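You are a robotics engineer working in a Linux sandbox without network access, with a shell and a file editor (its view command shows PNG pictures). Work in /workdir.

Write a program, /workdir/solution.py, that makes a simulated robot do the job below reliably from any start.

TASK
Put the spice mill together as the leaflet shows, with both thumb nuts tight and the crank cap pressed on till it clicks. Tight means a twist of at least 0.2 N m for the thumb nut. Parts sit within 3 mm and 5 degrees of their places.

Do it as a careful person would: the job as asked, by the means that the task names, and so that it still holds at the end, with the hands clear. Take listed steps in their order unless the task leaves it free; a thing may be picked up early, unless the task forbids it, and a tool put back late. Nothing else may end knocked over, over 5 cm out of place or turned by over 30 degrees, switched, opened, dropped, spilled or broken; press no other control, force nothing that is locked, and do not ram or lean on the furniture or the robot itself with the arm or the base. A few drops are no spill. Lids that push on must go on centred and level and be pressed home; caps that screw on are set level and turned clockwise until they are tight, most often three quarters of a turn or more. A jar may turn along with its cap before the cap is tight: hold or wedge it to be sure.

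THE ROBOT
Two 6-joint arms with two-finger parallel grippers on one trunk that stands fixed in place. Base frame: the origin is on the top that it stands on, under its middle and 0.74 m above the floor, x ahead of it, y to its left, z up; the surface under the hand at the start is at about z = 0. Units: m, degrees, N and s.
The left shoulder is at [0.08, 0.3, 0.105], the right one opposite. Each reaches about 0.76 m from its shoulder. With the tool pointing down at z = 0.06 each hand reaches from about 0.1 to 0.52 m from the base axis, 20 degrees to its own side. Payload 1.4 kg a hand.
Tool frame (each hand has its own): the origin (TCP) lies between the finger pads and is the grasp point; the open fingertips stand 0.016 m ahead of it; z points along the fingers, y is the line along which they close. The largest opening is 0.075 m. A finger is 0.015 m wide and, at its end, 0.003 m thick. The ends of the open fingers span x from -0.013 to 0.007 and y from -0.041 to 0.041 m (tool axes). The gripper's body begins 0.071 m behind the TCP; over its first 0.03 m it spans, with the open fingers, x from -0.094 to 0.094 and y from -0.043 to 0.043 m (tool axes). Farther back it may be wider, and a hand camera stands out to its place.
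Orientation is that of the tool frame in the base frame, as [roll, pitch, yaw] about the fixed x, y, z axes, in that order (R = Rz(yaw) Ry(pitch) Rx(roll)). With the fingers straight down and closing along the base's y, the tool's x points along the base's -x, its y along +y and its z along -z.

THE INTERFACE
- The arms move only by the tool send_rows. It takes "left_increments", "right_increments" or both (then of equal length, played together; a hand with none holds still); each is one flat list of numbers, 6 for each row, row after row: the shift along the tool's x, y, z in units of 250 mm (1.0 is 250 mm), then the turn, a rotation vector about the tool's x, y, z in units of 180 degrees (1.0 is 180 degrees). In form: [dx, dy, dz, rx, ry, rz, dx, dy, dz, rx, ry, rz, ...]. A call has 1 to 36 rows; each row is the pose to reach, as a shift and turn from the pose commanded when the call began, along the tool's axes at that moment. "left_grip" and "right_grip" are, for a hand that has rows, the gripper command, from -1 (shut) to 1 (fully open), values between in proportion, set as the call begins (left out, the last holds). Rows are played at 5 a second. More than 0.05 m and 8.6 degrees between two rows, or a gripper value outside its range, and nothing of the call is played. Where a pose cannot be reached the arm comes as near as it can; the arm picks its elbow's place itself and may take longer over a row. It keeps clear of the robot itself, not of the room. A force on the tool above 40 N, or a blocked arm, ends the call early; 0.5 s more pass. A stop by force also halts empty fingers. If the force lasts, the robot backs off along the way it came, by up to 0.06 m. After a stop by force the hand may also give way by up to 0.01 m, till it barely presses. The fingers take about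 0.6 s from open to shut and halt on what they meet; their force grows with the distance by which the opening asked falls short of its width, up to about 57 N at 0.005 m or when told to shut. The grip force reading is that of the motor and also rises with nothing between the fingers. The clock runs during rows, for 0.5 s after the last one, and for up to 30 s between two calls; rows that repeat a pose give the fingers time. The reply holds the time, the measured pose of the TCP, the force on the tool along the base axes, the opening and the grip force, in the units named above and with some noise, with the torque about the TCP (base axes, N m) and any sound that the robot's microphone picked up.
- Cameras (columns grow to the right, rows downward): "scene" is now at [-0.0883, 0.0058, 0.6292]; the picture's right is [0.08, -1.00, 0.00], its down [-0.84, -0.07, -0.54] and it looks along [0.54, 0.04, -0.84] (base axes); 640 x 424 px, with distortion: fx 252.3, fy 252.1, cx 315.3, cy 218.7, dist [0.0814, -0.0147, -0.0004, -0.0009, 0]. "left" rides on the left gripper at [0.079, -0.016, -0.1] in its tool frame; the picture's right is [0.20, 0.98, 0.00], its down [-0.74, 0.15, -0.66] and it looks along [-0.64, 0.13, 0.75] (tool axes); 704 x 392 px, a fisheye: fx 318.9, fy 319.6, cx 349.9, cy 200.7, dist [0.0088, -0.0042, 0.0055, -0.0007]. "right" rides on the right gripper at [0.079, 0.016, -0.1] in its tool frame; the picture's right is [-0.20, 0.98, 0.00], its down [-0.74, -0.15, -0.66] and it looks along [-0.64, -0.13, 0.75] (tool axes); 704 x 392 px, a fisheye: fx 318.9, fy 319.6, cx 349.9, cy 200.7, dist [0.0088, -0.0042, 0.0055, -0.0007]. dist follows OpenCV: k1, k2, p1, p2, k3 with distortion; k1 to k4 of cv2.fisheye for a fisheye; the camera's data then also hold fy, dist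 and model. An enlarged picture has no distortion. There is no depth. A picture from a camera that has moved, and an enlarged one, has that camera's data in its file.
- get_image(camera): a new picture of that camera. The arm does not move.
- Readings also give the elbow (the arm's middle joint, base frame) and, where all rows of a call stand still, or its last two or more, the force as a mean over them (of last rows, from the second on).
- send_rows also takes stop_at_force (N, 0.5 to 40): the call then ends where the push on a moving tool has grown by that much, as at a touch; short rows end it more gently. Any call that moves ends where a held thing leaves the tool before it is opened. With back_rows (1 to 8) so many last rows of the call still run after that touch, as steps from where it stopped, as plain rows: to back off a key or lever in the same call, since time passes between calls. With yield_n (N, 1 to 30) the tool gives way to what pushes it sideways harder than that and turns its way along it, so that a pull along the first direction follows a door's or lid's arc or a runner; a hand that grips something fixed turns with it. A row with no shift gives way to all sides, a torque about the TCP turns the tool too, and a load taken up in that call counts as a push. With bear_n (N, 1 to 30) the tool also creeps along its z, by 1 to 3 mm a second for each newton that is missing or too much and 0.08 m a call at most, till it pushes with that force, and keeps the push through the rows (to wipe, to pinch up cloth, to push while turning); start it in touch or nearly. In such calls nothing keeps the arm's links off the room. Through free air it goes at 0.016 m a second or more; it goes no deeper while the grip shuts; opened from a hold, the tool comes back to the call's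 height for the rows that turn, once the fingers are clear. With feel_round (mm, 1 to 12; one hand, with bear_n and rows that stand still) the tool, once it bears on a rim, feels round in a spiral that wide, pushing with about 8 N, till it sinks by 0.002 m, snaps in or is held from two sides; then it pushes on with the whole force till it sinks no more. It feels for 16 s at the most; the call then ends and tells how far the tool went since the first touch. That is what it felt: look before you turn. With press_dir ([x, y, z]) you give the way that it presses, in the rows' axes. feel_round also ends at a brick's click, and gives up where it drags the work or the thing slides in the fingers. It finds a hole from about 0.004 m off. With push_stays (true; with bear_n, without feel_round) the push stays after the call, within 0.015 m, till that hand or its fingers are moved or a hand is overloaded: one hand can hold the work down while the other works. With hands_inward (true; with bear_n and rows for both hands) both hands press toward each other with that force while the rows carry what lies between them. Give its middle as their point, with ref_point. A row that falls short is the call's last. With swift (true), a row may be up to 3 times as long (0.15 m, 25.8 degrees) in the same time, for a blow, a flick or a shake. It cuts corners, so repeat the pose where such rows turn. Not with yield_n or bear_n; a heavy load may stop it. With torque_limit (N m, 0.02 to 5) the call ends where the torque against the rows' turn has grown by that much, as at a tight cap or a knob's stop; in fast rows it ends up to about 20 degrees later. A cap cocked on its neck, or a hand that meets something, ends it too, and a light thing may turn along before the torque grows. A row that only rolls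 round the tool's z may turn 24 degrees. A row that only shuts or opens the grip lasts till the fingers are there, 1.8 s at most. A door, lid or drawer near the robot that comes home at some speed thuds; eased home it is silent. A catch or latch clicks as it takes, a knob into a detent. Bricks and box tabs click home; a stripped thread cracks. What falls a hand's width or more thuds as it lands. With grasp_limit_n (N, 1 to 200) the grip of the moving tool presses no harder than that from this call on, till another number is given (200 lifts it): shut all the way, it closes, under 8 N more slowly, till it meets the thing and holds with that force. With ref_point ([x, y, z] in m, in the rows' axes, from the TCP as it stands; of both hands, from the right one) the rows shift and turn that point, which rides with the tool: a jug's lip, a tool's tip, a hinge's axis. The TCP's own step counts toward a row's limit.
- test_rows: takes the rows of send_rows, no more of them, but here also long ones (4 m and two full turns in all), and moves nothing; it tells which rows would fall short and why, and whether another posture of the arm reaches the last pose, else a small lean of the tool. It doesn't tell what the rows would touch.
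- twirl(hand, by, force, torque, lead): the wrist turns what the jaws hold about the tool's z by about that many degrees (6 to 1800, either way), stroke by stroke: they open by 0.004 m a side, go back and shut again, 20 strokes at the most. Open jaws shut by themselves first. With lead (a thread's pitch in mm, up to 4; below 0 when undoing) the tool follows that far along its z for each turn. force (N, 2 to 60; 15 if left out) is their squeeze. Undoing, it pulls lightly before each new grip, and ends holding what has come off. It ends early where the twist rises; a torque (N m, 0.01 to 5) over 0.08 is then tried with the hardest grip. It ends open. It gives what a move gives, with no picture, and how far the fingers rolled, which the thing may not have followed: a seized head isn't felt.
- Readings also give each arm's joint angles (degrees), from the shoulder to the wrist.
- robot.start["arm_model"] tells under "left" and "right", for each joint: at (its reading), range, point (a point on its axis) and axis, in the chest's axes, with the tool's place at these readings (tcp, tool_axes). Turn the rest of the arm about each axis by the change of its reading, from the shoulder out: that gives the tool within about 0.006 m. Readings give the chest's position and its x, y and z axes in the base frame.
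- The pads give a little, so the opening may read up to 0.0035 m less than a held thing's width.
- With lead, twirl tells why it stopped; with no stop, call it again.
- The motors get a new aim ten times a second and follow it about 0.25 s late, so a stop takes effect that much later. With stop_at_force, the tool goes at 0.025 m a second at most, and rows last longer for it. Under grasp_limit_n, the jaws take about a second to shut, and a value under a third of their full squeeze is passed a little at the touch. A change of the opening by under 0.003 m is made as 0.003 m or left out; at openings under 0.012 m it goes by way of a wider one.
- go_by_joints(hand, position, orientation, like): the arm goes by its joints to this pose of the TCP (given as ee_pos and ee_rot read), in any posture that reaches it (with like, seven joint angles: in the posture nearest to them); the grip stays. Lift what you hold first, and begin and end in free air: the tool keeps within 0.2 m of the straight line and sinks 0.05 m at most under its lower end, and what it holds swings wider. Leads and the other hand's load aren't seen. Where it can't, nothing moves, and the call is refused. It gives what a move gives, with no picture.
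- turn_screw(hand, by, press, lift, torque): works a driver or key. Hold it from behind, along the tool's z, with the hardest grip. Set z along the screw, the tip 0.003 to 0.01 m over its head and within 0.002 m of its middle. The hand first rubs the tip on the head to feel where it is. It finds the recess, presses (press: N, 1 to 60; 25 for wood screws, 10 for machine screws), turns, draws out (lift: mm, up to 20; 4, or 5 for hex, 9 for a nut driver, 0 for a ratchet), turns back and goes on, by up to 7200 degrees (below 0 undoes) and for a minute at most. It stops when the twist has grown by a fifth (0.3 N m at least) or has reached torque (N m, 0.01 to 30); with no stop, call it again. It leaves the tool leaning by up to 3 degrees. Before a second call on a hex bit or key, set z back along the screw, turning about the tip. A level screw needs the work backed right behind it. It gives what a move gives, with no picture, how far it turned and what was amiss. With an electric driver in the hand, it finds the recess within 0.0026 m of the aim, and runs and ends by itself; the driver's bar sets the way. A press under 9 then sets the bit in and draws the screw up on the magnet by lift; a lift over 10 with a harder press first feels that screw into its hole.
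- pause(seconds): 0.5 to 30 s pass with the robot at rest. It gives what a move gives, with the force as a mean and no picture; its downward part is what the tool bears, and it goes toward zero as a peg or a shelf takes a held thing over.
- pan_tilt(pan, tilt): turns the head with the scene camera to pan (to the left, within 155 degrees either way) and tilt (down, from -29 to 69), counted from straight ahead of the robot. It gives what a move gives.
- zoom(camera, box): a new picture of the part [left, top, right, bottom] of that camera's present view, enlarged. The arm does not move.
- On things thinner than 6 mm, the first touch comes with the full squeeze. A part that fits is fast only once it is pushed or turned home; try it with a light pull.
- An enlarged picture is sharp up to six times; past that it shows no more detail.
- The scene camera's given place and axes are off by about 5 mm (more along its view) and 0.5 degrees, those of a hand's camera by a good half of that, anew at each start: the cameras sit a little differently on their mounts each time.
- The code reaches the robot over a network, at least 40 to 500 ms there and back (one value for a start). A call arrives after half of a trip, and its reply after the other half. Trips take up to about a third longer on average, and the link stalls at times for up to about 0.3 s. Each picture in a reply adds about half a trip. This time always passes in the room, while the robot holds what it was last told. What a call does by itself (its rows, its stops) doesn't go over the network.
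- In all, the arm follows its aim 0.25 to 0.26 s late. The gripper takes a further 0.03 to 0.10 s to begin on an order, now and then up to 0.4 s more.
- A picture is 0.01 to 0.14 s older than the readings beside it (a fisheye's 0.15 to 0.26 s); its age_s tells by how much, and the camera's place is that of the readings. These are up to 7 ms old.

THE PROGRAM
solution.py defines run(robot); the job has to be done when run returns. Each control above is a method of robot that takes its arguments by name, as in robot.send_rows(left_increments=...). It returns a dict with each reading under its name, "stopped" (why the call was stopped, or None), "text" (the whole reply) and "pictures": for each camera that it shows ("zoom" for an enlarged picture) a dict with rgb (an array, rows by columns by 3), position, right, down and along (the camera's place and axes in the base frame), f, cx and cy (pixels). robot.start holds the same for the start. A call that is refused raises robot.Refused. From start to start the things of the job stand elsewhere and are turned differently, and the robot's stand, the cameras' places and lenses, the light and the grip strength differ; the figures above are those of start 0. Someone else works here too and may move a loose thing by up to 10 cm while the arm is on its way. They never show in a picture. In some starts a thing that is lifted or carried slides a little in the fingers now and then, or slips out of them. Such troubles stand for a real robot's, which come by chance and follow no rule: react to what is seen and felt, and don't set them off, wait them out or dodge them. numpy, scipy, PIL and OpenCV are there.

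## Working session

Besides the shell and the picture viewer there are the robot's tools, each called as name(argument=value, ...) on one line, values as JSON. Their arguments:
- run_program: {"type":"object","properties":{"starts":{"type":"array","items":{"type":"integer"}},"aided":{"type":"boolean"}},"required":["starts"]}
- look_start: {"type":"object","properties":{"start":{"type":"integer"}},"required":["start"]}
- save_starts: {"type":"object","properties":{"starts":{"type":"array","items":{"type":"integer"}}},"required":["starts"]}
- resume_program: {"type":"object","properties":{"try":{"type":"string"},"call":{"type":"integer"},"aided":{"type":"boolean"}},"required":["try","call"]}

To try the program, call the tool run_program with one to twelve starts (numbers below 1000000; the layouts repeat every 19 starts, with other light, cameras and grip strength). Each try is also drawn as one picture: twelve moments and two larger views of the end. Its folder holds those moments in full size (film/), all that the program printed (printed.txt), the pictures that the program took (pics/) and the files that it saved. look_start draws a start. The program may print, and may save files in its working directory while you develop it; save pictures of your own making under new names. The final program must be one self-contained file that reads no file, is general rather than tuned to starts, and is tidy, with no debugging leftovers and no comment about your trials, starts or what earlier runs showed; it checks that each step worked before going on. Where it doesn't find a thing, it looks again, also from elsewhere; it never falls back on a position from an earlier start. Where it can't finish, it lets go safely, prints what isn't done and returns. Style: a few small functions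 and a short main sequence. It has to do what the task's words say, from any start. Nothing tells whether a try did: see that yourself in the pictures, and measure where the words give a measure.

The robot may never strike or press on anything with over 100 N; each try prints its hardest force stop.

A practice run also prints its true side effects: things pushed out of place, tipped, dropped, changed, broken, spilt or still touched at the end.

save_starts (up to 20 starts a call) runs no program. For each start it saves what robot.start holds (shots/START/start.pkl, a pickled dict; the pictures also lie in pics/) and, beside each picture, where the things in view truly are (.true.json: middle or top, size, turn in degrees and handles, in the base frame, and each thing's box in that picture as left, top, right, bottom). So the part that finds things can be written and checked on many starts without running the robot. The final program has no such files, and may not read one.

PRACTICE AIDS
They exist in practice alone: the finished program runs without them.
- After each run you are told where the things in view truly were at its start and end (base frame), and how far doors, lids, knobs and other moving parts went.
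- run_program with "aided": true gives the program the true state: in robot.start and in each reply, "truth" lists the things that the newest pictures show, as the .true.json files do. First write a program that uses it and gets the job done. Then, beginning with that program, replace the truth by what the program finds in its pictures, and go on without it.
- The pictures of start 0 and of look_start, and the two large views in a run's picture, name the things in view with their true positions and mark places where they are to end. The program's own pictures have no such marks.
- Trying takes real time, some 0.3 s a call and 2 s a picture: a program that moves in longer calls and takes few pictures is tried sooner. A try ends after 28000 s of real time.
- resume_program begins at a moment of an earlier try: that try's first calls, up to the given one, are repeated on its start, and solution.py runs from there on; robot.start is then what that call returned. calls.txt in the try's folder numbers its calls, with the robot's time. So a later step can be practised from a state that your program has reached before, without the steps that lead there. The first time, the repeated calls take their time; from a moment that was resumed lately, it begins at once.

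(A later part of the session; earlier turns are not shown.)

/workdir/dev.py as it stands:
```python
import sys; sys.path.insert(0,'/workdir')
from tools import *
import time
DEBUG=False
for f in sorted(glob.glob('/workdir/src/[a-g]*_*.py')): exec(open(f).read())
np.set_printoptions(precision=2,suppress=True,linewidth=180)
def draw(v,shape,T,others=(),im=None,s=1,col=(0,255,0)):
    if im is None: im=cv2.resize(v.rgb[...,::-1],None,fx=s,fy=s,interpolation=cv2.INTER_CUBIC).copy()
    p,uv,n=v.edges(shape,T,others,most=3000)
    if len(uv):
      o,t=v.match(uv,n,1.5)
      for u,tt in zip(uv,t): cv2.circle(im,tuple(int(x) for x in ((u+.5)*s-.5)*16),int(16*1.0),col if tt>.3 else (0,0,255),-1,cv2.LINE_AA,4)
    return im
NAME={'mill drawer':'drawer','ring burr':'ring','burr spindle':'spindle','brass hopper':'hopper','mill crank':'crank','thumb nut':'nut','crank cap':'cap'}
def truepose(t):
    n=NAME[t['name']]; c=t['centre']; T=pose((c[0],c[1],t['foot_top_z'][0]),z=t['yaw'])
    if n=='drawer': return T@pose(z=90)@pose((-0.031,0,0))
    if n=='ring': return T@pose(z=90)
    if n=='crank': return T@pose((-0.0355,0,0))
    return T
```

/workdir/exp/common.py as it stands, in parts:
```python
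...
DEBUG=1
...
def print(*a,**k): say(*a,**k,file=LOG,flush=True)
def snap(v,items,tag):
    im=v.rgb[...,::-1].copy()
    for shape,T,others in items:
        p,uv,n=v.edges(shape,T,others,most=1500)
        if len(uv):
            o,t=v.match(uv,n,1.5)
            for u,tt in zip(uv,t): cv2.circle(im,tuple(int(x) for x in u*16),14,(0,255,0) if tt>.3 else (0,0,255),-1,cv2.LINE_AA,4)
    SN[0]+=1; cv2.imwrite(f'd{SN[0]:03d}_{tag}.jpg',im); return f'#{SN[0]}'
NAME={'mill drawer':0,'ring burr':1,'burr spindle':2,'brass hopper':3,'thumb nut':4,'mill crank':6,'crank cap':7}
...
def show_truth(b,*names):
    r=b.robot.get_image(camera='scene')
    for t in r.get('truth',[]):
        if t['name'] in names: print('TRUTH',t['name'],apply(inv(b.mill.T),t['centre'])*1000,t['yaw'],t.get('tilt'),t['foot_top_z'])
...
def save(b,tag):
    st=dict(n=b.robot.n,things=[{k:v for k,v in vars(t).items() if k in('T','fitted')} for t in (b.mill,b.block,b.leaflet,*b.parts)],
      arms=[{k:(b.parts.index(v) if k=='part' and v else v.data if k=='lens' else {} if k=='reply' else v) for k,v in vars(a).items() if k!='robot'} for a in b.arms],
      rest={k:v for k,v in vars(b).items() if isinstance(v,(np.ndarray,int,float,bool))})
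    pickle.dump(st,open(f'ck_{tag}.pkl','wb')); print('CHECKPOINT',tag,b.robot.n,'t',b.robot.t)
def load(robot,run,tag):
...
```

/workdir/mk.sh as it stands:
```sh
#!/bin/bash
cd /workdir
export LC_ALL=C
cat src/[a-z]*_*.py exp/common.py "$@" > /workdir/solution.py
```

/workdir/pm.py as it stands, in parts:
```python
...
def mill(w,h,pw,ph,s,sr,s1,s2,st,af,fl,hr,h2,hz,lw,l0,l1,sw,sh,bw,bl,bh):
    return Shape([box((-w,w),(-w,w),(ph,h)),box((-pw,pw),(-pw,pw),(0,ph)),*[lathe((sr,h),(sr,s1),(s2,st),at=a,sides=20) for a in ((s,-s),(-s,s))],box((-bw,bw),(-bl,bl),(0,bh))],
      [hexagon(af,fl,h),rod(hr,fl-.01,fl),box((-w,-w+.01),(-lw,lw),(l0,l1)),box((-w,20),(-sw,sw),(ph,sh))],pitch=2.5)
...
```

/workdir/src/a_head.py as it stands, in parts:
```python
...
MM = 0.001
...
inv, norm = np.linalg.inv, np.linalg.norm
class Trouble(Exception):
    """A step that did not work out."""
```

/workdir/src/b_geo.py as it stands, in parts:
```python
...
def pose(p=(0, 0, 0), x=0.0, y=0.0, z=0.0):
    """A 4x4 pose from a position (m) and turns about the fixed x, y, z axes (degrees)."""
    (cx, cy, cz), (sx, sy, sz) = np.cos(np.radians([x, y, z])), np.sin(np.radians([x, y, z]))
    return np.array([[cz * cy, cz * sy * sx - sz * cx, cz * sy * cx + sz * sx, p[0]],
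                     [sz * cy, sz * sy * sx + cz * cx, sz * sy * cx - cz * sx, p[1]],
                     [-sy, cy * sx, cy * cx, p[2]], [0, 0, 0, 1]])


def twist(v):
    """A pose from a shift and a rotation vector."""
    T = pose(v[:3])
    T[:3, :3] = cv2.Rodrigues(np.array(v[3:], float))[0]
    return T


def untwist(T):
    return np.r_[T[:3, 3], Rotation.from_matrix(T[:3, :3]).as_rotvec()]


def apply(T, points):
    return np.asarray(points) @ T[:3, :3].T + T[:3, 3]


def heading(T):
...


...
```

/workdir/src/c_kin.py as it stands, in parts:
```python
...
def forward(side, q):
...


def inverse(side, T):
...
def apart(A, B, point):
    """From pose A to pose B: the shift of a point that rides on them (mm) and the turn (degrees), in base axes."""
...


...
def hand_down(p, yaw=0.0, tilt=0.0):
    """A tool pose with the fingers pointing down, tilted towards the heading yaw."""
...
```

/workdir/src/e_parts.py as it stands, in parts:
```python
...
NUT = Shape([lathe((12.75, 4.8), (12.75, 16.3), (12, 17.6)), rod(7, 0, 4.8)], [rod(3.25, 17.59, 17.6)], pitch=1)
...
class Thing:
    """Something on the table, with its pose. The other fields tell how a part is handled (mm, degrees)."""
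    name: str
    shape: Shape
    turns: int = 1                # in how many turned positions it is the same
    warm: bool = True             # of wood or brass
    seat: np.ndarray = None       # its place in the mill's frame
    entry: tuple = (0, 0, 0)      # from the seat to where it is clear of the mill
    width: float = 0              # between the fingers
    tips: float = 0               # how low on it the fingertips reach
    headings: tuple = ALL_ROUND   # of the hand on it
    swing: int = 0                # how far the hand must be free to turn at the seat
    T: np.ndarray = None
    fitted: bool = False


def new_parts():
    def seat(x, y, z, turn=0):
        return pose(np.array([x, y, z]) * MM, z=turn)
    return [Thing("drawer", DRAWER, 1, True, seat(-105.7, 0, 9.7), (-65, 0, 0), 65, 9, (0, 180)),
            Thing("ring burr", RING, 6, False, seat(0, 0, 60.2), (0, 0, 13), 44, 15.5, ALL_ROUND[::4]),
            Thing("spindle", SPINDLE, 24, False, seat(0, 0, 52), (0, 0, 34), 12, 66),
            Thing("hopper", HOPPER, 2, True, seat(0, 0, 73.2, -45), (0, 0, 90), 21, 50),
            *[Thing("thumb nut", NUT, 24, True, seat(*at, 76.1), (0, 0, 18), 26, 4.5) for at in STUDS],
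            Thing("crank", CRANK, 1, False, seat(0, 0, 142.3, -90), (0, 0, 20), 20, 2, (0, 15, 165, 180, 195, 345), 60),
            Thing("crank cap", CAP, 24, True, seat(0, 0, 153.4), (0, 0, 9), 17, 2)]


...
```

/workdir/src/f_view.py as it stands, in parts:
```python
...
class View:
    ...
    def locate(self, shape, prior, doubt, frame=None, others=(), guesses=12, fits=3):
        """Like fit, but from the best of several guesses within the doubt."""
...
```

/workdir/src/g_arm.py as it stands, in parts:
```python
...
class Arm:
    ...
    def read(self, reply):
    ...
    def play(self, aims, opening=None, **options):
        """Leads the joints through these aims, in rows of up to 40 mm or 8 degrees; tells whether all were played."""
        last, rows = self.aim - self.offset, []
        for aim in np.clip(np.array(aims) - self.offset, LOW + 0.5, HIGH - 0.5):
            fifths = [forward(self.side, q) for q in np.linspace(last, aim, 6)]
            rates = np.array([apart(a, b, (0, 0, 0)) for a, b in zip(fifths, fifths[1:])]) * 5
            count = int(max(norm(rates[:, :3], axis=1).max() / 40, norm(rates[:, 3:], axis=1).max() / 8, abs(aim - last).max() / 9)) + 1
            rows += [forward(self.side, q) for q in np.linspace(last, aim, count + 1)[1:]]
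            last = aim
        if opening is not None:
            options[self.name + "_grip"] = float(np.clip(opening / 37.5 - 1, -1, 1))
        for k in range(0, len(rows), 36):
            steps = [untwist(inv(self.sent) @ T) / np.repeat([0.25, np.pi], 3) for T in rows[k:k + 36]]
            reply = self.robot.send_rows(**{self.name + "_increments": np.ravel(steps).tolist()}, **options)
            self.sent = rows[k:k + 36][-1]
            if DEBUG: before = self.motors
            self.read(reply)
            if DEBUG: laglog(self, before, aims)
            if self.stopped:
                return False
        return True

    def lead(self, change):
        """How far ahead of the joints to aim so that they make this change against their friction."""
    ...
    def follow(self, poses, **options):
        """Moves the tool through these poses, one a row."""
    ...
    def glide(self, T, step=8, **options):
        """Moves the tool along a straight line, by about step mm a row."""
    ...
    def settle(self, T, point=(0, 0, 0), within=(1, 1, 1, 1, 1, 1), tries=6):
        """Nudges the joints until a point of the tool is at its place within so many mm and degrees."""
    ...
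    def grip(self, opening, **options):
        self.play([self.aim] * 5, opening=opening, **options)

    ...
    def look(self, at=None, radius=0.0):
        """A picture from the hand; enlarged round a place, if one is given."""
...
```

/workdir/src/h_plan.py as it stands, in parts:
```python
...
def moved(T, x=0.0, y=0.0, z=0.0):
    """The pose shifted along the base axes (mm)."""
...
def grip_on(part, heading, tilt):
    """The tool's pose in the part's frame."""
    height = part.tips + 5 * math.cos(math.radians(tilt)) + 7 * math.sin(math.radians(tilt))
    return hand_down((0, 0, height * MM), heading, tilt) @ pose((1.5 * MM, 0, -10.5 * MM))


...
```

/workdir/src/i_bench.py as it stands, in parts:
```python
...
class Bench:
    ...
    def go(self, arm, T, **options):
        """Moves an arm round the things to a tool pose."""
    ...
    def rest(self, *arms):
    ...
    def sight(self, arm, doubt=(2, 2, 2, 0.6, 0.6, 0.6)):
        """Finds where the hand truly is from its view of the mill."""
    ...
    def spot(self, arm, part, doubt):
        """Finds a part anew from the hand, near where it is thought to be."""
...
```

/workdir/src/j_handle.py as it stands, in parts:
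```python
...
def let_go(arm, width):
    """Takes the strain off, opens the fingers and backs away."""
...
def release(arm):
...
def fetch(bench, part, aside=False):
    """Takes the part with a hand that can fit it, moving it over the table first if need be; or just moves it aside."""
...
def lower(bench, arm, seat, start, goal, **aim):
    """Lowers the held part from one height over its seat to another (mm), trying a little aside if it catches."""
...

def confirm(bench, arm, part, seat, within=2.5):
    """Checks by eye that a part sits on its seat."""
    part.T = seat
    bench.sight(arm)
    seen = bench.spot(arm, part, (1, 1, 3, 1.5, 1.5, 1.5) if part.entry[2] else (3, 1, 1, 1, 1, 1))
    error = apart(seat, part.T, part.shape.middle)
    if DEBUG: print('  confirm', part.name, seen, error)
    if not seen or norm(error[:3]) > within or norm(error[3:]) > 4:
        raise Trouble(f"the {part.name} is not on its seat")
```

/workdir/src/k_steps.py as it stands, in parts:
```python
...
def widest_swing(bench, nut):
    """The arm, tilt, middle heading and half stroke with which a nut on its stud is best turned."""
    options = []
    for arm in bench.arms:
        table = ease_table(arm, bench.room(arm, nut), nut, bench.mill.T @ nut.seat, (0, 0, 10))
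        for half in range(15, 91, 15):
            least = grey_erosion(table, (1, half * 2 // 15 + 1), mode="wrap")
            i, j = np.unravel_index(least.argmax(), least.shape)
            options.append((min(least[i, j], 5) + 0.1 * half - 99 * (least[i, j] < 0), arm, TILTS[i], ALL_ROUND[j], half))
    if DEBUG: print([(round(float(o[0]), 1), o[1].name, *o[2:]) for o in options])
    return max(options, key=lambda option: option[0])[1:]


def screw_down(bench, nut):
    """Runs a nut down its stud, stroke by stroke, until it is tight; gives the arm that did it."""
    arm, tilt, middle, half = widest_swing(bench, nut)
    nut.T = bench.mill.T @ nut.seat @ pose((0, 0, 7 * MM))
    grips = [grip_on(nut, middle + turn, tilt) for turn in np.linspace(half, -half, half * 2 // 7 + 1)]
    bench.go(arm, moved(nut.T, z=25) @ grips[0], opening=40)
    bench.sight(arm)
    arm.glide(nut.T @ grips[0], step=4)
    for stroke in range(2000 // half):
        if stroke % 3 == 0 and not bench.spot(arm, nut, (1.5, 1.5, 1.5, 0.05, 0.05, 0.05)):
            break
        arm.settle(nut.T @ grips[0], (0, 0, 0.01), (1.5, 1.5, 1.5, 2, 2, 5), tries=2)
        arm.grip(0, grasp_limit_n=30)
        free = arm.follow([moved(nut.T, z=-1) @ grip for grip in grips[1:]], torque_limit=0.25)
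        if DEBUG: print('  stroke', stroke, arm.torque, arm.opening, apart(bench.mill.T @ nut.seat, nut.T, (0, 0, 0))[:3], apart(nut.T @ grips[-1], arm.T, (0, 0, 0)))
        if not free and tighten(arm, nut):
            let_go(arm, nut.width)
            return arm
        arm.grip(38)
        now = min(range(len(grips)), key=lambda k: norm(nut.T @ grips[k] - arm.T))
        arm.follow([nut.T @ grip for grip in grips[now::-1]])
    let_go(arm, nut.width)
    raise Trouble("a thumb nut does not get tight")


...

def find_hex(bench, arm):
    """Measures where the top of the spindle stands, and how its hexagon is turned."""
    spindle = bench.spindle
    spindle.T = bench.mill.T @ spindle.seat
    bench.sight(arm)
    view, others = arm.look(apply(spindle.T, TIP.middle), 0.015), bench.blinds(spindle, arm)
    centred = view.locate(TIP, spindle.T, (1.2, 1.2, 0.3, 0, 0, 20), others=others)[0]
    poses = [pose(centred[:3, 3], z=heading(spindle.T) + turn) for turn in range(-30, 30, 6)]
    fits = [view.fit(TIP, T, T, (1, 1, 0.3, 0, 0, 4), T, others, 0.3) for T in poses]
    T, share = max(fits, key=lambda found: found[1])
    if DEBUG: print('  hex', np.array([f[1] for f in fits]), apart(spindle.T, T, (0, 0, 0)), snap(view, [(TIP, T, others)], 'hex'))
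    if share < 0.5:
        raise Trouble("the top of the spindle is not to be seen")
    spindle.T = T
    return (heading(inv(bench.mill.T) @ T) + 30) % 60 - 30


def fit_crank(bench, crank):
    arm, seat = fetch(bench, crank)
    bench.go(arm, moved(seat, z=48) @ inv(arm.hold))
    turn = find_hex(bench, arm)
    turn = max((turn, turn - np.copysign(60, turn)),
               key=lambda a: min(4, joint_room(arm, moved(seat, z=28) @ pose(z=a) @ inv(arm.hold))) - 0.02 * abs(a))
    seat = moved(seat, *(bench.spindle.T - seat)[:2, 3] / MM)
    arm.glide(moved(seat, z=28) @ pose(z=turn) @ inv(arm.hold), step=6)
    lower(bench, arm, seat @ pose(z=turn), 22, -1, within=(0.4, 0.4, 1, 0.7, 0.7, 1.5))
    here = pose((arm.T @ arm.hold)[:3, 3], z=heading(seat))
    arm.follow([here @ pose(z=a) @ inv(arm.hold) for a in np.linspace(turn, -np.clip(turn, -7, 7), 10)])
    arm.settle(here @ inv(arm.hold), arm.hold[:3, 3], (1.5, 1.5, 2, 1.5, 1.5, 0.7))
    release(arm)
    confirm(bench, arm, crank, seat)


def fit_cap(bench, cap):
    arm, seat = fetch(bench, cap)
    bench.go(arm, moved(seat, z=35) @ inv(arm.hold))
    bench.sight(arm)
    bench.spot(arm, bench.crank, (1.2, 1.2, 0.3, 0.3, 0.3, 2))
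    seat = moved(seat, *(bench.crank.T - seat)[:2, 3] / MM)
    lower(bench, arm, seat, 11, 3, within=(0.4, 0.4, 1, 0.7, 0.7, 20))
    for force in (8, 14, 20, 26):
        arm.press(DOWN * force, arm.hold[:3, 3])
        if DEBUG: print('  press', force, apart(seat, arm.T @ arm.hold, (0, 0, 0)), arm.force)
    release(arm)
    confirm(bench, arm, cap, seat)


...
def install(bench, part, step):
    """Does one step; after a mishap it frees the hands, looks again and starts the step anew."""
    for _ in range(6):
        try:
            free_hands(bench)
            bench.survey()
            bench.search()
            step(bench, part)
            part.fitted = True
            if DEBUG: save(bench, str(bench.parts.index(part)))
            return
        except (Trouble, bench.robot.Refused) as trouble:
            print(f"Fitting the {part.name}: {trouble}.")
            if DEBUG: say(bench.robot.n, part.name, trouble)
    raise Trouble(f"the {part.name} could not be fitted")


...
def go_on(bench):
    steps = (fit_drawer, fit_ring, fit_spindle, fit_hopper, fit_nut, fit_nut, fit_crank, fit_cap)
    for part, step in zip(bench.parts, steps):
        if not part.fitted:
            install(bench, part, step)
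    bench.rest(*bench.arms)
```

View /workdir/tmp/a.png

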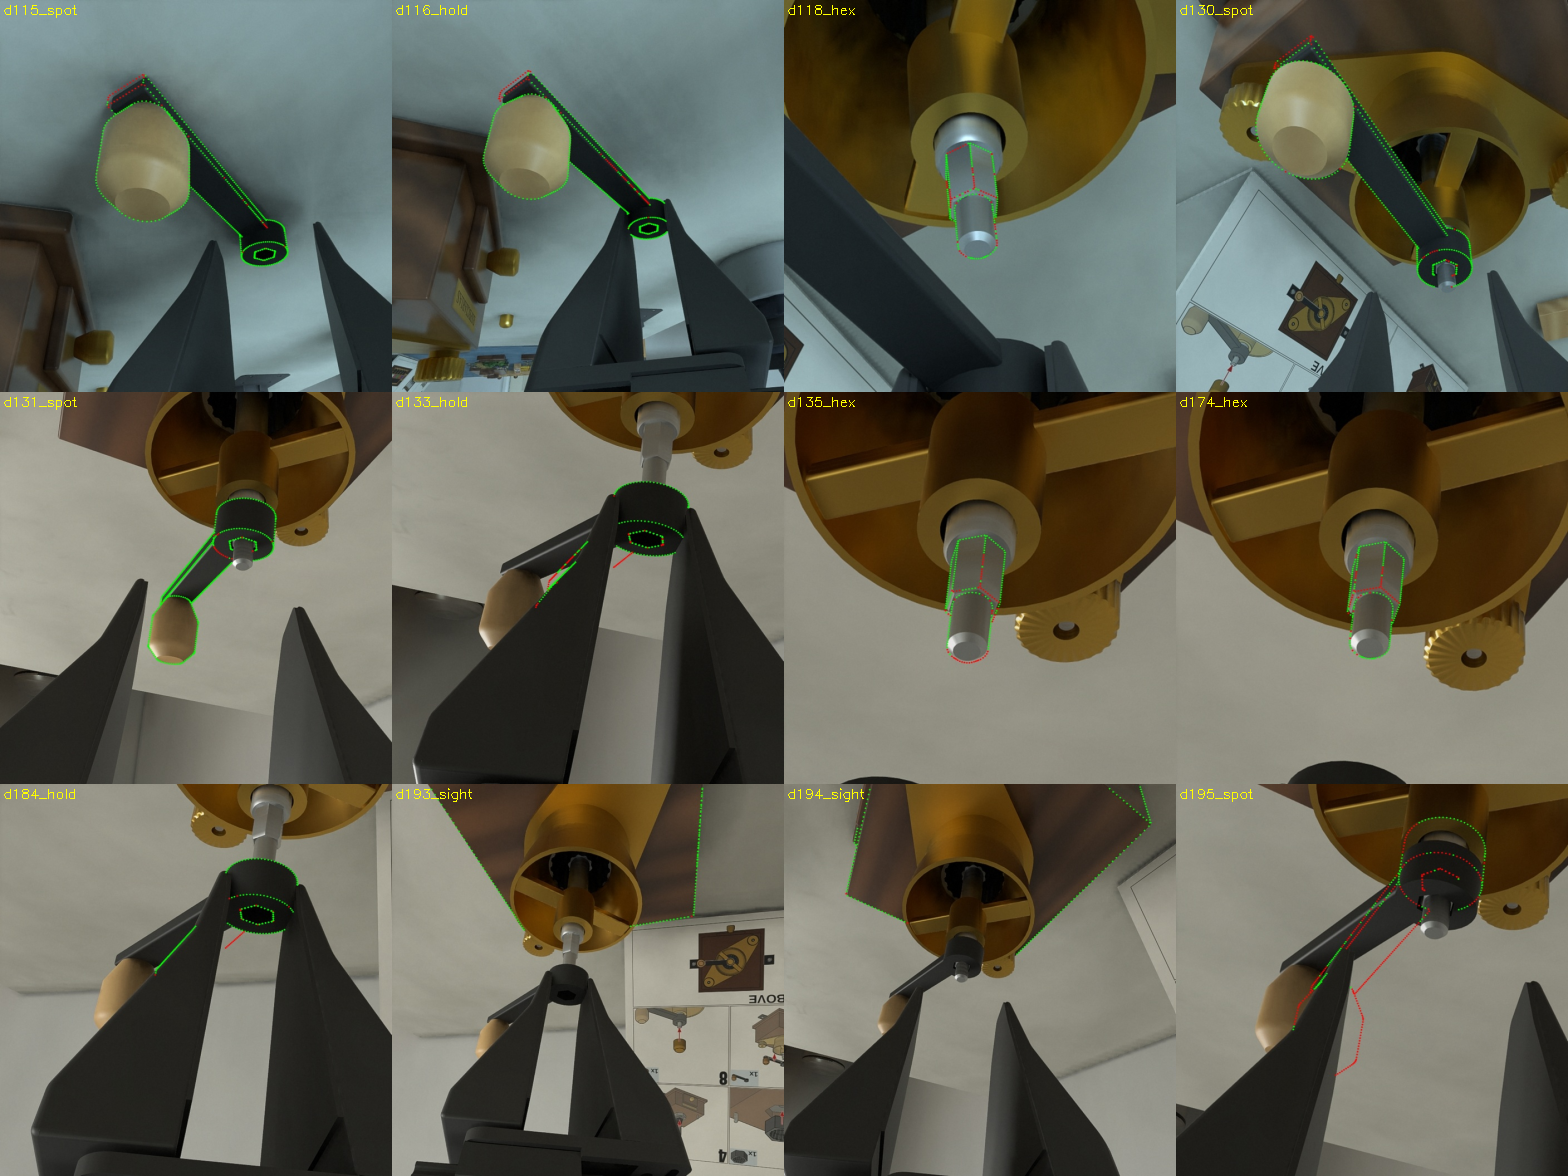

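```bash
cd /workdir && cat > exp/e15.py <<'E'
def in_tool(arm,nut):
    view = arm.look(apply(nut.T, nut.shape.middle), nut.shape.radius + 8 * MM)
    T, share = view.locate(NUT, nut.T, (3,3,2,.3,.3,.3), others=[])
    return apply(inv(arm.T)@T,(0,0,.011))*1000, round(share,2), snap(view,[(NUT,T,())],'it')
def fast(arm,poses,**o):
    path=np.array([inverse(arm.side,T) for T in (arm.T,*poses)]); leads=arm.lead(np.diff(path,axis=0))
    aims=[path[0]+.7*leads[0],*(path[1:]+leads),path[-1]+leads[-1]]
    rows=[forward(arm.side,q-arm.offset) for q in aims]
    steps=[untwist(inv(arm.sent)@T)/np.repeat([.25,np.pi],3) for T in rows]
    r=arm.robot.send_rows(**{arm.name+'_increments':np.ravel(steps).tolist()},swift=True,**o); arm.sent=rows[-1]; arm.read(r)
def run(robot):
    b=load(robot,'035','3'); nut=b.nuts[0]
    arm, seat = fetch(b, nut)
    b.go(arm, moved(seat, z=35) @ inv(arm.hold))
    lower(b, arm, seat, 20, 8, within=(0.4, 0.4, 1, 0.7, 0.7, 20))
    release(arm); save(b,'on')
    arm, tilt, middle, half = widest_swing(b, nut); print(arm.name,tilt,middle,half)
    nut.T = b.mill.T @ nut.seat @ pose((0, 0, 7 * MM))
    G=lambda dx,n: [grip_on(nut, middle + turn, tilt)@pose((dx*MM,0,0)) for turn in np.linspace(half, -half, n+1)]
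    b.go(arm, moved(nut.T, z=25) @ G(0,1)[0], opening=40); b.sight(arm); arm.glide(nut.T @ G(0,1)[0], step=4)
    for dx,n,f in ((0,21,30),(-3,21,30),(2,21,30),(-3,21,15),(0,21,15),(-3,10,30),(-3,7,30),(-5,7,30),(-3,7,200)):
        grips=G(dx,n); t0=b.robot.t
        b.spot(arm, nut, (1.5, 1.5, 1.5, 0.05, 0.05, 0.05))
        arm.settle(nut.T @ grips[0], (0, 0, 0.01), (1., 1., 1., 2, 2, 5), tries=3)
        print('== dx',dx,'n',n,'f',f,'open  ',in_tool(arm,nut))
        arm.grip(0, grasp_limit_n=f); print('   shut',in_tool(arm,nut),apart(nut.T @ grips[0], arm.T, (0, 0, 0)),arm.opening)
        P=[moved(nut.T, z=-1) @ g for g in grips[1:]]
        arm.follow(P, torque_limit=.25) if n>20 else fast(arm,P,torque_limit=.25)
        print('   end ',in_tool(arm,nut),(inv(nut.T @ grips[-1])@ arm.T)[:3,3]*1000,arm.opening,arm.torque)
        arm.grip(38); print('   open',in_tool(arm,nut),(inv(nut.T @ grips[-1])@ arm.T)[:3,3]*1000)
        P=[nut.T @ g for g in grips[-2::-1]]
        arm.follow(P) if n>20 else fast(arm,P)
        print('   back',apart(nut.T @ grips[0], arm.T, (0, 0, 0)),b.robot.t-t0)
E
./mk.sh exp/e15.py
```

```text
(no output)
```

resume_program(try="035_start3", call=268, aided=true)

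```text
start 3: the program ran to its end; ended at 796 s after 141 calls; force stops 0; side effects: none; picture: runs/036_start3/film.png
truly, at the start (base frame, m): mill drawer middle [0.306, 0.155, 0.02], turned -95.0 degrees; ring burr middle [0.147, 0.193, 0.013], turned -107.0 degrees; burr spindle middle [0.334, 0.295, 0.063], turned -103.0 degrees; brass hopper middle [0.427, -0.169, 0.032], turned 39.0 degrees; mill crank middle [0.198, -0.121, 0.016], turned -44.0 degrees; thumb nut middle [0.211, 0.078, 0.009], turned 63.0 degrees; thumb nut middle [0.42, -0.364, 0.009], turned -179.0 degrees; crank cap middle [0.255, 0.261, 0.009], turned 131.0 degrees; spindle block middle [0.334, 0.295, 0.008], turned -103.0 degrees; leaflet middle [0.578, 0.182, 0.133], turned -97.0 degrees
truly, at the end (base frame, m): mill drawer middle [0.29, -0.02, 0.029], turned -90.0 degrees; ring burr middle [0.325, -0.021, 0.073], turned -90.0 degrees; burr spindle middle [0.325, -0.02, 0.107], turned -152.0 degrees; brass hopper middle [0.324, -0.02, 0.106], turned 135.0 degrees; mill crank middle [0.198, -0.121, 0.016], turned -44.0 degrees; thumb nut middle [0.211, 0.078, 0.009], turned 63.0 degrees; thumb nut middle [0.376, -0.071, 0.089], turned -79.0 degrees; crank cap middle [0.255, 0.261, 0.009], turned 131.0 degrees; leaflet middle [0.578, 0.182, 0.133], turned -97.0 degrees; spindle block middle [0.333, 0.295, 0.008], turned -103.0 degrees
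```

```bash
cd /workdir; tail -n +18 $(ls -d runs/* | tail -1)/log.txt | cut -c1-180
```

```text
right 8 15 60
  sight 0.83 [-2.02  3.98 -0.83  0.09 -0.34  0.06] #9
  spot thumb nut 0.68 [-1.88  0.14  1.22  0.01  0.01 -0.  ] #10
== dx 0 n 21 f 30 open   (array([-3.49,  0.77, 10.09]), np.float64(0.71), '#11')
   shut (array([-3.98,  0.08,  9.94]), np.float64(0.76), '#12') [-0.06 -2.22 -1.53  0.21 -0.1  -0.42] 24.9
   end  (array([-3.85,  0.11,  9.75]), np.float64(0.72), '#13') [5.97 1.33 0.93] 24.9 [ 0.14 -0.12  0.08]
   open (array([ 1.61,  2.78, 11.01]), np.float64(0.66), '#14') [ 0.64 -0.97  0.32]
   back [-0.43 -1.07  3.31  0.22 -0.28 -0.22] 25.799999999999955
  spot thumb nut 0.73 [-0.24 -0.23 -0.55  0.01 -0.01 -0.  ] #15
== dx -3 n 21 f 30 open   (array([-0.23,  1.1 , 11.38]), np.float64(0.69), '#16')
   shut (array([-0.42,  0.18, 11.26]), np.float64(0.72), '#17') [ 0.16 -1.58  0.69  0.74 -0.29 -1.98] 25.499999999999996
   end  (array([ 0.27,  0.13, 11.47]), np.float64(0.72), '#18') [ 4.6   2.2  -0.81] 24.9 [ 0.28 -0.1   0.07]
   open (array([ 4.37,  1.98, 10.67]), np.float64(0.68), '#19') [0.94 0.4  0.42]
   back [-2.28 -1.46  0.73 -0.26  0.26  0.02] 25.0
  spot thumb nut 0.66 [ 0.16  0.28 -0.49  0.01  0.01  0.  ] #20
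== dx 2 n 21 f 30 open   (array([-5.33,  1.28, 11.62]), np.float64(0.74), '#21')
   shut (array([-5.95,  0.02, 10.68]), np.float64(0.75), '#22') [-0.51 -1.55 -0.09  0.25  1.29 -2.63] 25.499999999999996
   end  (array([-5.94, -0.02, 10.65]), np.float64(0.73), '#23') [5.95 1.83 0.13] 25.499999999999996 [0.01 0.04 0.08]
   open (array([0.49, 3.7 , 9.68]), np.float64(0.68), '#24') [ 0.04 -1.92  1.07]
   back [ 0.45  0.19  5.41  0.51 -0.67 -0.26] 24.200000000000045
  spot thumb nut 0.74 [-0.22 -0.02 -0.65  0.01 -0.   -0.  ] #25
== dx -3 n 21 f 15 open   (array([-0.04,  1.09, 10.36]), np.float64(0.69), '#26')
   shut (array([-1.03,  0.08, 10.43]), np.float64(0.73), '#27') [ 0.1  -2.14 -0.19  0.46 -0.26 -1.58] 26.1
   end  (array([-0.74,  0.1 , 10.21]), np.float64(0.71), '#28') [ 5.75  2.   -0.13] 26.1 [ 0.05 -0.07  0.08]
   open (array([3.79, 2.75, 9.67]), np.float64(0.66), '#29') [ 1.25 -0.76  0.9 ]
   back [-1.52 -0.91 -0.6  -0.08  0.21 -0.17] 23.799999999999955
  spot thumb nut 0.67 [ 0.09 -0.09 -0.09  0.02 -0.   -0.  ] #30
== dx 0 n 21 f 15 open   (array([-1.26, -0.19,  9.82]), np.float64(0.7), '#31')
   shut (array([-0.98, -0.04,  9.85]), np.float64(0.74), '#32') [0.05 0.54 0.14 0.04 0.15 0.51] 25.499999999999996
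   end  (array([-0.95, -0.  , 10.  ]), np.float64(0.69), '#33') [3.24 1.86 0.45] 25.499999999999996 [ 0.1  -0.02  0.09]
   open (array([0.62, 1.87, 9.52]), np.float64(0.66), '#34') [2.09 0.18 0.8 ]
   back [ 0.08 -0.29  3.62  0.39 -0.23 -0.2 ] 21.5
  spot thumb nut 0.72 [ 0.11 -0.21 -0.38  0.01 -0.01 -0.  ] #35
== dx -3 n 10 f 30 open   (array([-0.17,  1.86, 10.31]), np.float64(0.69), '#36')
   shut (array([-0.34,  0.14, 10.27]), np.float64(0.75), '#37') [ 0.2  -0.94 -0.25  0.12 -0.42 -1.46] 25.2
   end  (array([-1.35,  0.06, 10.61]), np.float64(0.7), '#38') [6.12 1.85 0.09] 24.9 [ 0.19 -0.17  0.07]
   open (array([6.52, 2.27, 9.09]), np.float64(0.65), '#39') [-0.87 -0.11  1.58]
   back [-2.21 -1.33 -1.02  0.02  0.3  -0.55] 19.100000000000023
  spot thumb nut 0.67 [ 0.08  0.27 -0.13  0.02  0.    0.  ] #40
== dx -3 n 7 f 30 open   (array([-0.22,  1.43,  9.94]), np.float64(0.78), '#41')
   shut (array([-0.31,  0.13,  9.71]), np.float64(0.78), '#42') [ 0.27 -1.75 -0.56  0.12 -0.42 -3.83] 25.499999999999996
   end  (array([-0.2 ,  0.06,  9.88]), np.float64(0.7), '#43') [5.26 1.9  0.57] 25.2 [ 0.15 -0.05  0.07]
   open (array([4.82, 2.83, 9.45]), np.float64(0.69), '#44') [ 0.57 -0.91  1.41]
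   back [-2.28 -2.39 -1.61 -0.2   0.34 -0.16] 17.700000000000045
  spot thumb nut 0.72 [-0.47 -0.16 -0.23  0.01  0.    0.  ] #45
== dx -5 n 7 f 30 open   (array([ 1.87,  0.45, 12.99]), np.float64(0.75), '#46')
   shut (array([ 1.74,  0.08, 12.85]), np.float64(0.77), '#47') [ 0.68 -1.89  1.66  0.62 -0.85  0.86] 25.499999999999996
   end  (array([ 1.65,  0.07, 12.77]), np.float64(0.68), '#48') [ 4.87  1.9  -1.91] 25.499999999999996 [ 0.16 -0.1   0.06]
   open (array([7.61, 4.18, 8.9 ]), np.float64(0.68), '#49') [-0.38 -1.79  2.01]
   back [-1.22 -0.7   0.89  0.19  0.16 -1.16] 19.399999999999977
  spot thumb nut 0.73 [ 0.37 -0.16 -0.32  0.01 -0.   -0.  ] #50
== dx -3 n 7 f 200 open   (array([-1.1 ,  1.41, 10.83]), np.float64(0.77), '#51')
   shut (array([-0.86,  0.08, 10.48]), np.float64(0.78), '#52') [ 0.84 -2.24 -0.35 -0.38  0.03  1.26] 24.6
   end  (array([-1.06,  0.02, 10.82]), np.float64(0.67), '#53') [5.98 1.97 0.44] 24.6 [-0.05 -0.08  0.03]
   open (array([5.46, 3.72, 8.68]), np.float64(0.62), '#54') [ 0.2  -1.52  1.98]
   back [-1.28 -0.34  0.29  0.05  0.09 -1.18] 18.200000000000045
```

```bash
cd /workdir && cat > ed.py <<'E'
def sub(f,a,b):
    f='/workdir/'+f if '/' in f else __import__('glob').glob(f'/workdir/src/{f}_*.py')[0]
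    s=open(f).read(); assert s.count(a)==1,(f,a,s.count(a)); open(f,'w').write(s.replace(a,b))
def cut(f,a,b,new):
    f=__import__('glob').glob(f'/workdir/src/{f}_*.py')[0]
    s=open(f).read(); assert s.count(a)==1,(f,a,s.count(a)); i=s.index(a); j=s.index(b,i+1) if b else len(s); open(f,'w').write(s[:i]+new+s[j:])
E
python3 - <<'E'
from ed import *
sub('g','''        """Leads the joints through these aims, in rows of up to 40 mm or 8 degrees; tells whether all were played."""
        last, rows = self.aim - self.offset, []''','''        """Leads the joints through these aims, in rows as long as allowed; tells whether all were played."""
        last, rows, pace = self.aim - self.offset, [], 2.8 if options.get("swift") else 1''')
sub('g',"abs(aim - last).max() / 9)) + 1","abs(aim - last).max() / 9) / pace) + 1")
sub('g',"self.play([self.aim] * 5, opening=opening, **options)","self.play([self.aim] * 2, opening=opening, **options)")
sub('e',"    swing: int = 0 ","    shift: float = 0              # of the grip along its x\n    swing: int = 0 ")
sub('e',"20, 2, (0, 15, 165, 180, 195, 345), 60)","18, 2, (30, 150, 210, 330), -3, 60)")
sub('h',"return hand_down((0, 0, height * MM), heading, tilt)","return hand_down((part.shift * MM, 0, height * MM), heading, tilt)")
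cut('k','def screw_down(','def find_hex(','''def arc(first, last, step):
    """Tool poses, step degrees apart, on the clockwise turn about an upright axis that leads from one pose to another."""
    move = last @ inv(first)
    pivot, turn = pose((*np.linalg.solve(np.eye(2) - move[:2, :2], move[:2, 3]), 0)), heading(move) % 360 - 360
    return [pivot @ pose((0, 0, move[2, 3] * s), z=turn * s) @ inv(pivot) @ first for s in np.linspace(0, 1, int(-turn / step) + 2)]


def spot_nut(bench, arm, nut, doubt):
    if not bench.spot(arm, nut, (doubt, doubt, 2, 0.05, 0.05, 0.05)):
        raise Trouble("the thumb nut is not to be seen on its stud")


def screw_down(bench, nut):
    """Runs a nut down its stud, stroke by stroke, until it is tight; gives the arm that did it."""
    arm, tilt, middle, half = widest_swing(bench, nut)
    first, last = (grip_on(nut, middle + turn, tilt) @ pose((-MM, 0, 0)) for turn in (half, -half))
    nut.T, step = bench.mill.T @ nut.seat @ pose((0, 0, 7 * MM)), 20 - 0.3 * tilt
    bench.go(arm, moved(nut.T, z=25) @ last, opening=42)
    bench.sight(arm)
    arm.glide(nut.T @ last, step=4)
    spot_nut(bench, arm, nut, 2)
    end = nut.T @ last
    arm.follow(arc(nut.T @ first, end, 7)[::-1])
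    spot_nut(bench, arm, nut, 4)
    last = inv(nut.T) @ end
    for stroke in range(1, 2200 // half):
        path = arc(nut.T @ first, moved(nut.T, z=-0.5) @ last, step)
        arm.settle(path[0], (0, 0, 0.01), (1.8, 1.8, 1.5, 2, 2, 6), tries=2)
        arm.grip(0, grasp_limit_n=30)
        if DEBUG: o = arm.opening
        free = arm.follow(path[1:], torque_limit=0.25, swift=True)
        if DEBUG: print('  stroke', stroke, arm.torque, round(o, 1), round(arm.opening, 1), apart(bench.mill.T @ nut.seat, nut.T, (0, 0, 0))[:3], (inv(path[-1]) @ arm.T)[:3, 3] * 1000, bench.robot.t)
        if abs(arm.opening - nut.width) > 4:
            break
        if not free and tighten(arm, nut):
            let_go(arm, nut.width)
            return arm
        arm.grip(40)
        now = min(range(len(path)), key=lambda k: norm(path[k] - arm.T))
        arm.follow(path[now::-1], swift=True)
        if stroke % 3 == 0:
            spot_nut(bench, arm, nut, 1.5)
    let_go(arm, nut.width)
    raise Trouble("the thumb nut does not get tight")


def tighten(arm, nut):
    """Twists the nut harder and harder with the full grip; tells whether it holds well over the asked twist."""
    arm.grip(0, grasp_limit_n=200)
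    start, axis = arm.T, pose(apply(arm.T, (0, 0, 0.01)))
    for ahead in np.arange(3, 15, 1.5):
        arm.play([inverse(arm.side, axis @ pose(z=-ahead) @ inv(axis) @ start) + arm.lag.mean(0)] * 3)
        if DEBUG: print('   tighten', ahead, arm.torque, round(heading(arm.T), 1), arm.aim - arm.q)
        if abs(arm.torque[2]) > 0.48:
            return True
    return abs(arm.torque[2]) > 0.38


''')
cut('j','def confirm(',None,'''def confirm(bench, arm, part, seat, play=1.5):
    """Checks by eye that a part sits on its seat, in which it may have so many degrees of play."""
    part.T = seat
    bench.sight(arm)
    seen = bench.spot(arm, part, (1, 1, 3, play, play, play) if part.entry[2] else (3, 1, 1, 1, 1, 1))
    error = apart(seat, part.T, (0, 0, 0))
    if DEBUG: print('  confirm', part.name, seen, error)
    if not seen or norm(error[:3]) > 2.5 or norm(error[3:5]) > 2.5 + play:
        raise Trouble(f"the {part.name} is not on its seat")
''')
sub('k',"    confirm(bench, arm, crank, seat)","    confirm(bench, arm, crank, seat, play=6)\n    if DEBUG: show_truth(bench, 'mill crank', 'burr spindle')")
sub('k',"    confirm(bench, arm, cap, seat)","    if DEBUG: show_truth(bench, 'mill crank', 'burr spindle', 'crank cap')\n    confirm(bench, arm, cap, seat)")
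sub('k',"    bench.rest(*bench.arms)\n","    bench.rest(*bench.arms)\n    if DEBUG: show_truth(bench, *NAME)\n")
sub('k',"    if DEBUG: print([(round(float(o[0]), 1), o[1].name, *o[2:]) for o in options])\n","    if DEBUG: print('swing', [(round(float(o[0]), 1), o[1].name, *o[2:]) for o in options if o[0] > 0])\n")
sub('k',"for _ in range(6):\n        try:","for _ in range(TRIES):\n        try:")
sub('exp/common.py',"DEBUG=1\n","DEBUG=1\nTRIES=2\n")
E
cat > exp/go.py <<'E'
def run(robot):
    go_on(load(robot,'RUN','TAG'))
E
cat > res.sh <<'E'
#!/bin/bash
cd /workdir; sed "s/RUN/$1/; s/TAG/$2/" exp/go.py > tmp/go.py; ./mk.sh tmp/go.py; grep "CHECKPOINT $2 " runs/$1*/log.txt
E
chmod +x res.sh; ./res.sh 035 3; python3 tmp/p1.py 0 2 7 10 | grep -A2 -E "layout|plan crank [-0-9]" | grep -E "layout|crank|relay"
```

```text
CHECKPOINT 3 268 t 522.8
== layout 0 [0.33 0.18]
relay 3.5 right 40 [ 0.44 -0.3 ] 180.0
plan crank 0.7 left 8 30 
plan crank cap 2.6 left 24 -15 
== layout 2 [ 0.33 -0.12]
relay 5.0 right 0 [ 0.17 -0.03] 59.99999999999999
plan crank 2.1 right 16 150 
plan crank cap 5.6 right 16 105 
== layout 7 [0.36 0.18]
plan crank 2.3 left 16 150 
plan crank cap 5.8 left 16 15 
== layout 10 [0.27 0.03]
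plan crank cap 4.6 right 16 60 aside
relay 6.1 left 0 [ 0.19 -0.12] 119.99999999999999
plan crank -4.7 left 8 30 
relay -1.6 right 0 [ 0.37 -0.23] -90.00000000000001
plan crank 3.4 left 24 30 
plan crank cap 5.8 left 16 165 
```

resume_program(try="035_start3", call=268, aided=true)

```text
start 3: the program crashed; ended at 1325 s after 367 calls; force stops 1, the hardest at 40 N; side effects: none; picture: runs/037_start3/film.png
truly, at the start (base frame, m): mill drawer middle [0.306, 0.155, 0.02], turned -95.0 degrees; ring burr middle [0.147, 0.193, 0.013], turned -107.0 degrees; burr spindle middle [0.334, 0.295, 0.063], turned -103.0 degrees; brass hopper middle [0.427, -0.169, 0.032], turned 39.0 degrees; mill crank middle [0.198, -0.121, 0.016], turned -44.0 degrees; thumb nut middle [0.211, 0.078, 0.009], turned 63.0 degrees; thumb nut middle [0.42, -0.364, 0.009], turned -179.0 degrees; crank cap middle [0.255, 0.261, 0.009], turned 131.0 degrees; spindle block middle [0.334, 0.295, 0.008], turned -103.0 degrees; leaflet middle [0.578, 0.182, 0.133], turned -97.0 degrees
truly, at the end (base frame, m): mill drawer middle [0.29, -0.02, 0.029], turned -90.0 degrees; brass hopper middle [0.324, -0.02, 0.106], turned 135.0 degrees; thumb nut middle [0.274, 0.031, 0.086], turned -31.0 degrees; crank cap middle [0.255, 0.261, 0.009], turned 131.0 degrees; spindle block middle [0.333, 0.295, 0.008], turned -103.0 degrees; leaflet middle [0.578, 0.182, 0.133], turned -97.0 degrees
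631 crank cap the crank cap is not in the fingers
635 crank cap the right arm was stopped on its way: right hand out of reach, approached as far as the arm can
Traceback (most recent call last):
  File "solution.py", line 1468, in run
    go_on(load(robot,'035','3'))
    ~~~~~^^^^^^^^^^^^^^^^^^^^^^^
  File "solution.py", line 1393, in go_on
    install(bench, part, step)
    ~~~~~~~^^^^^^^^^^^^^^^^^^^
  File "solution.py", line 1373, in install
    raise Trouble(f"the {part.name} could not be fitted")
<run_path>.Trouble: the crank cap could not be fitted
```

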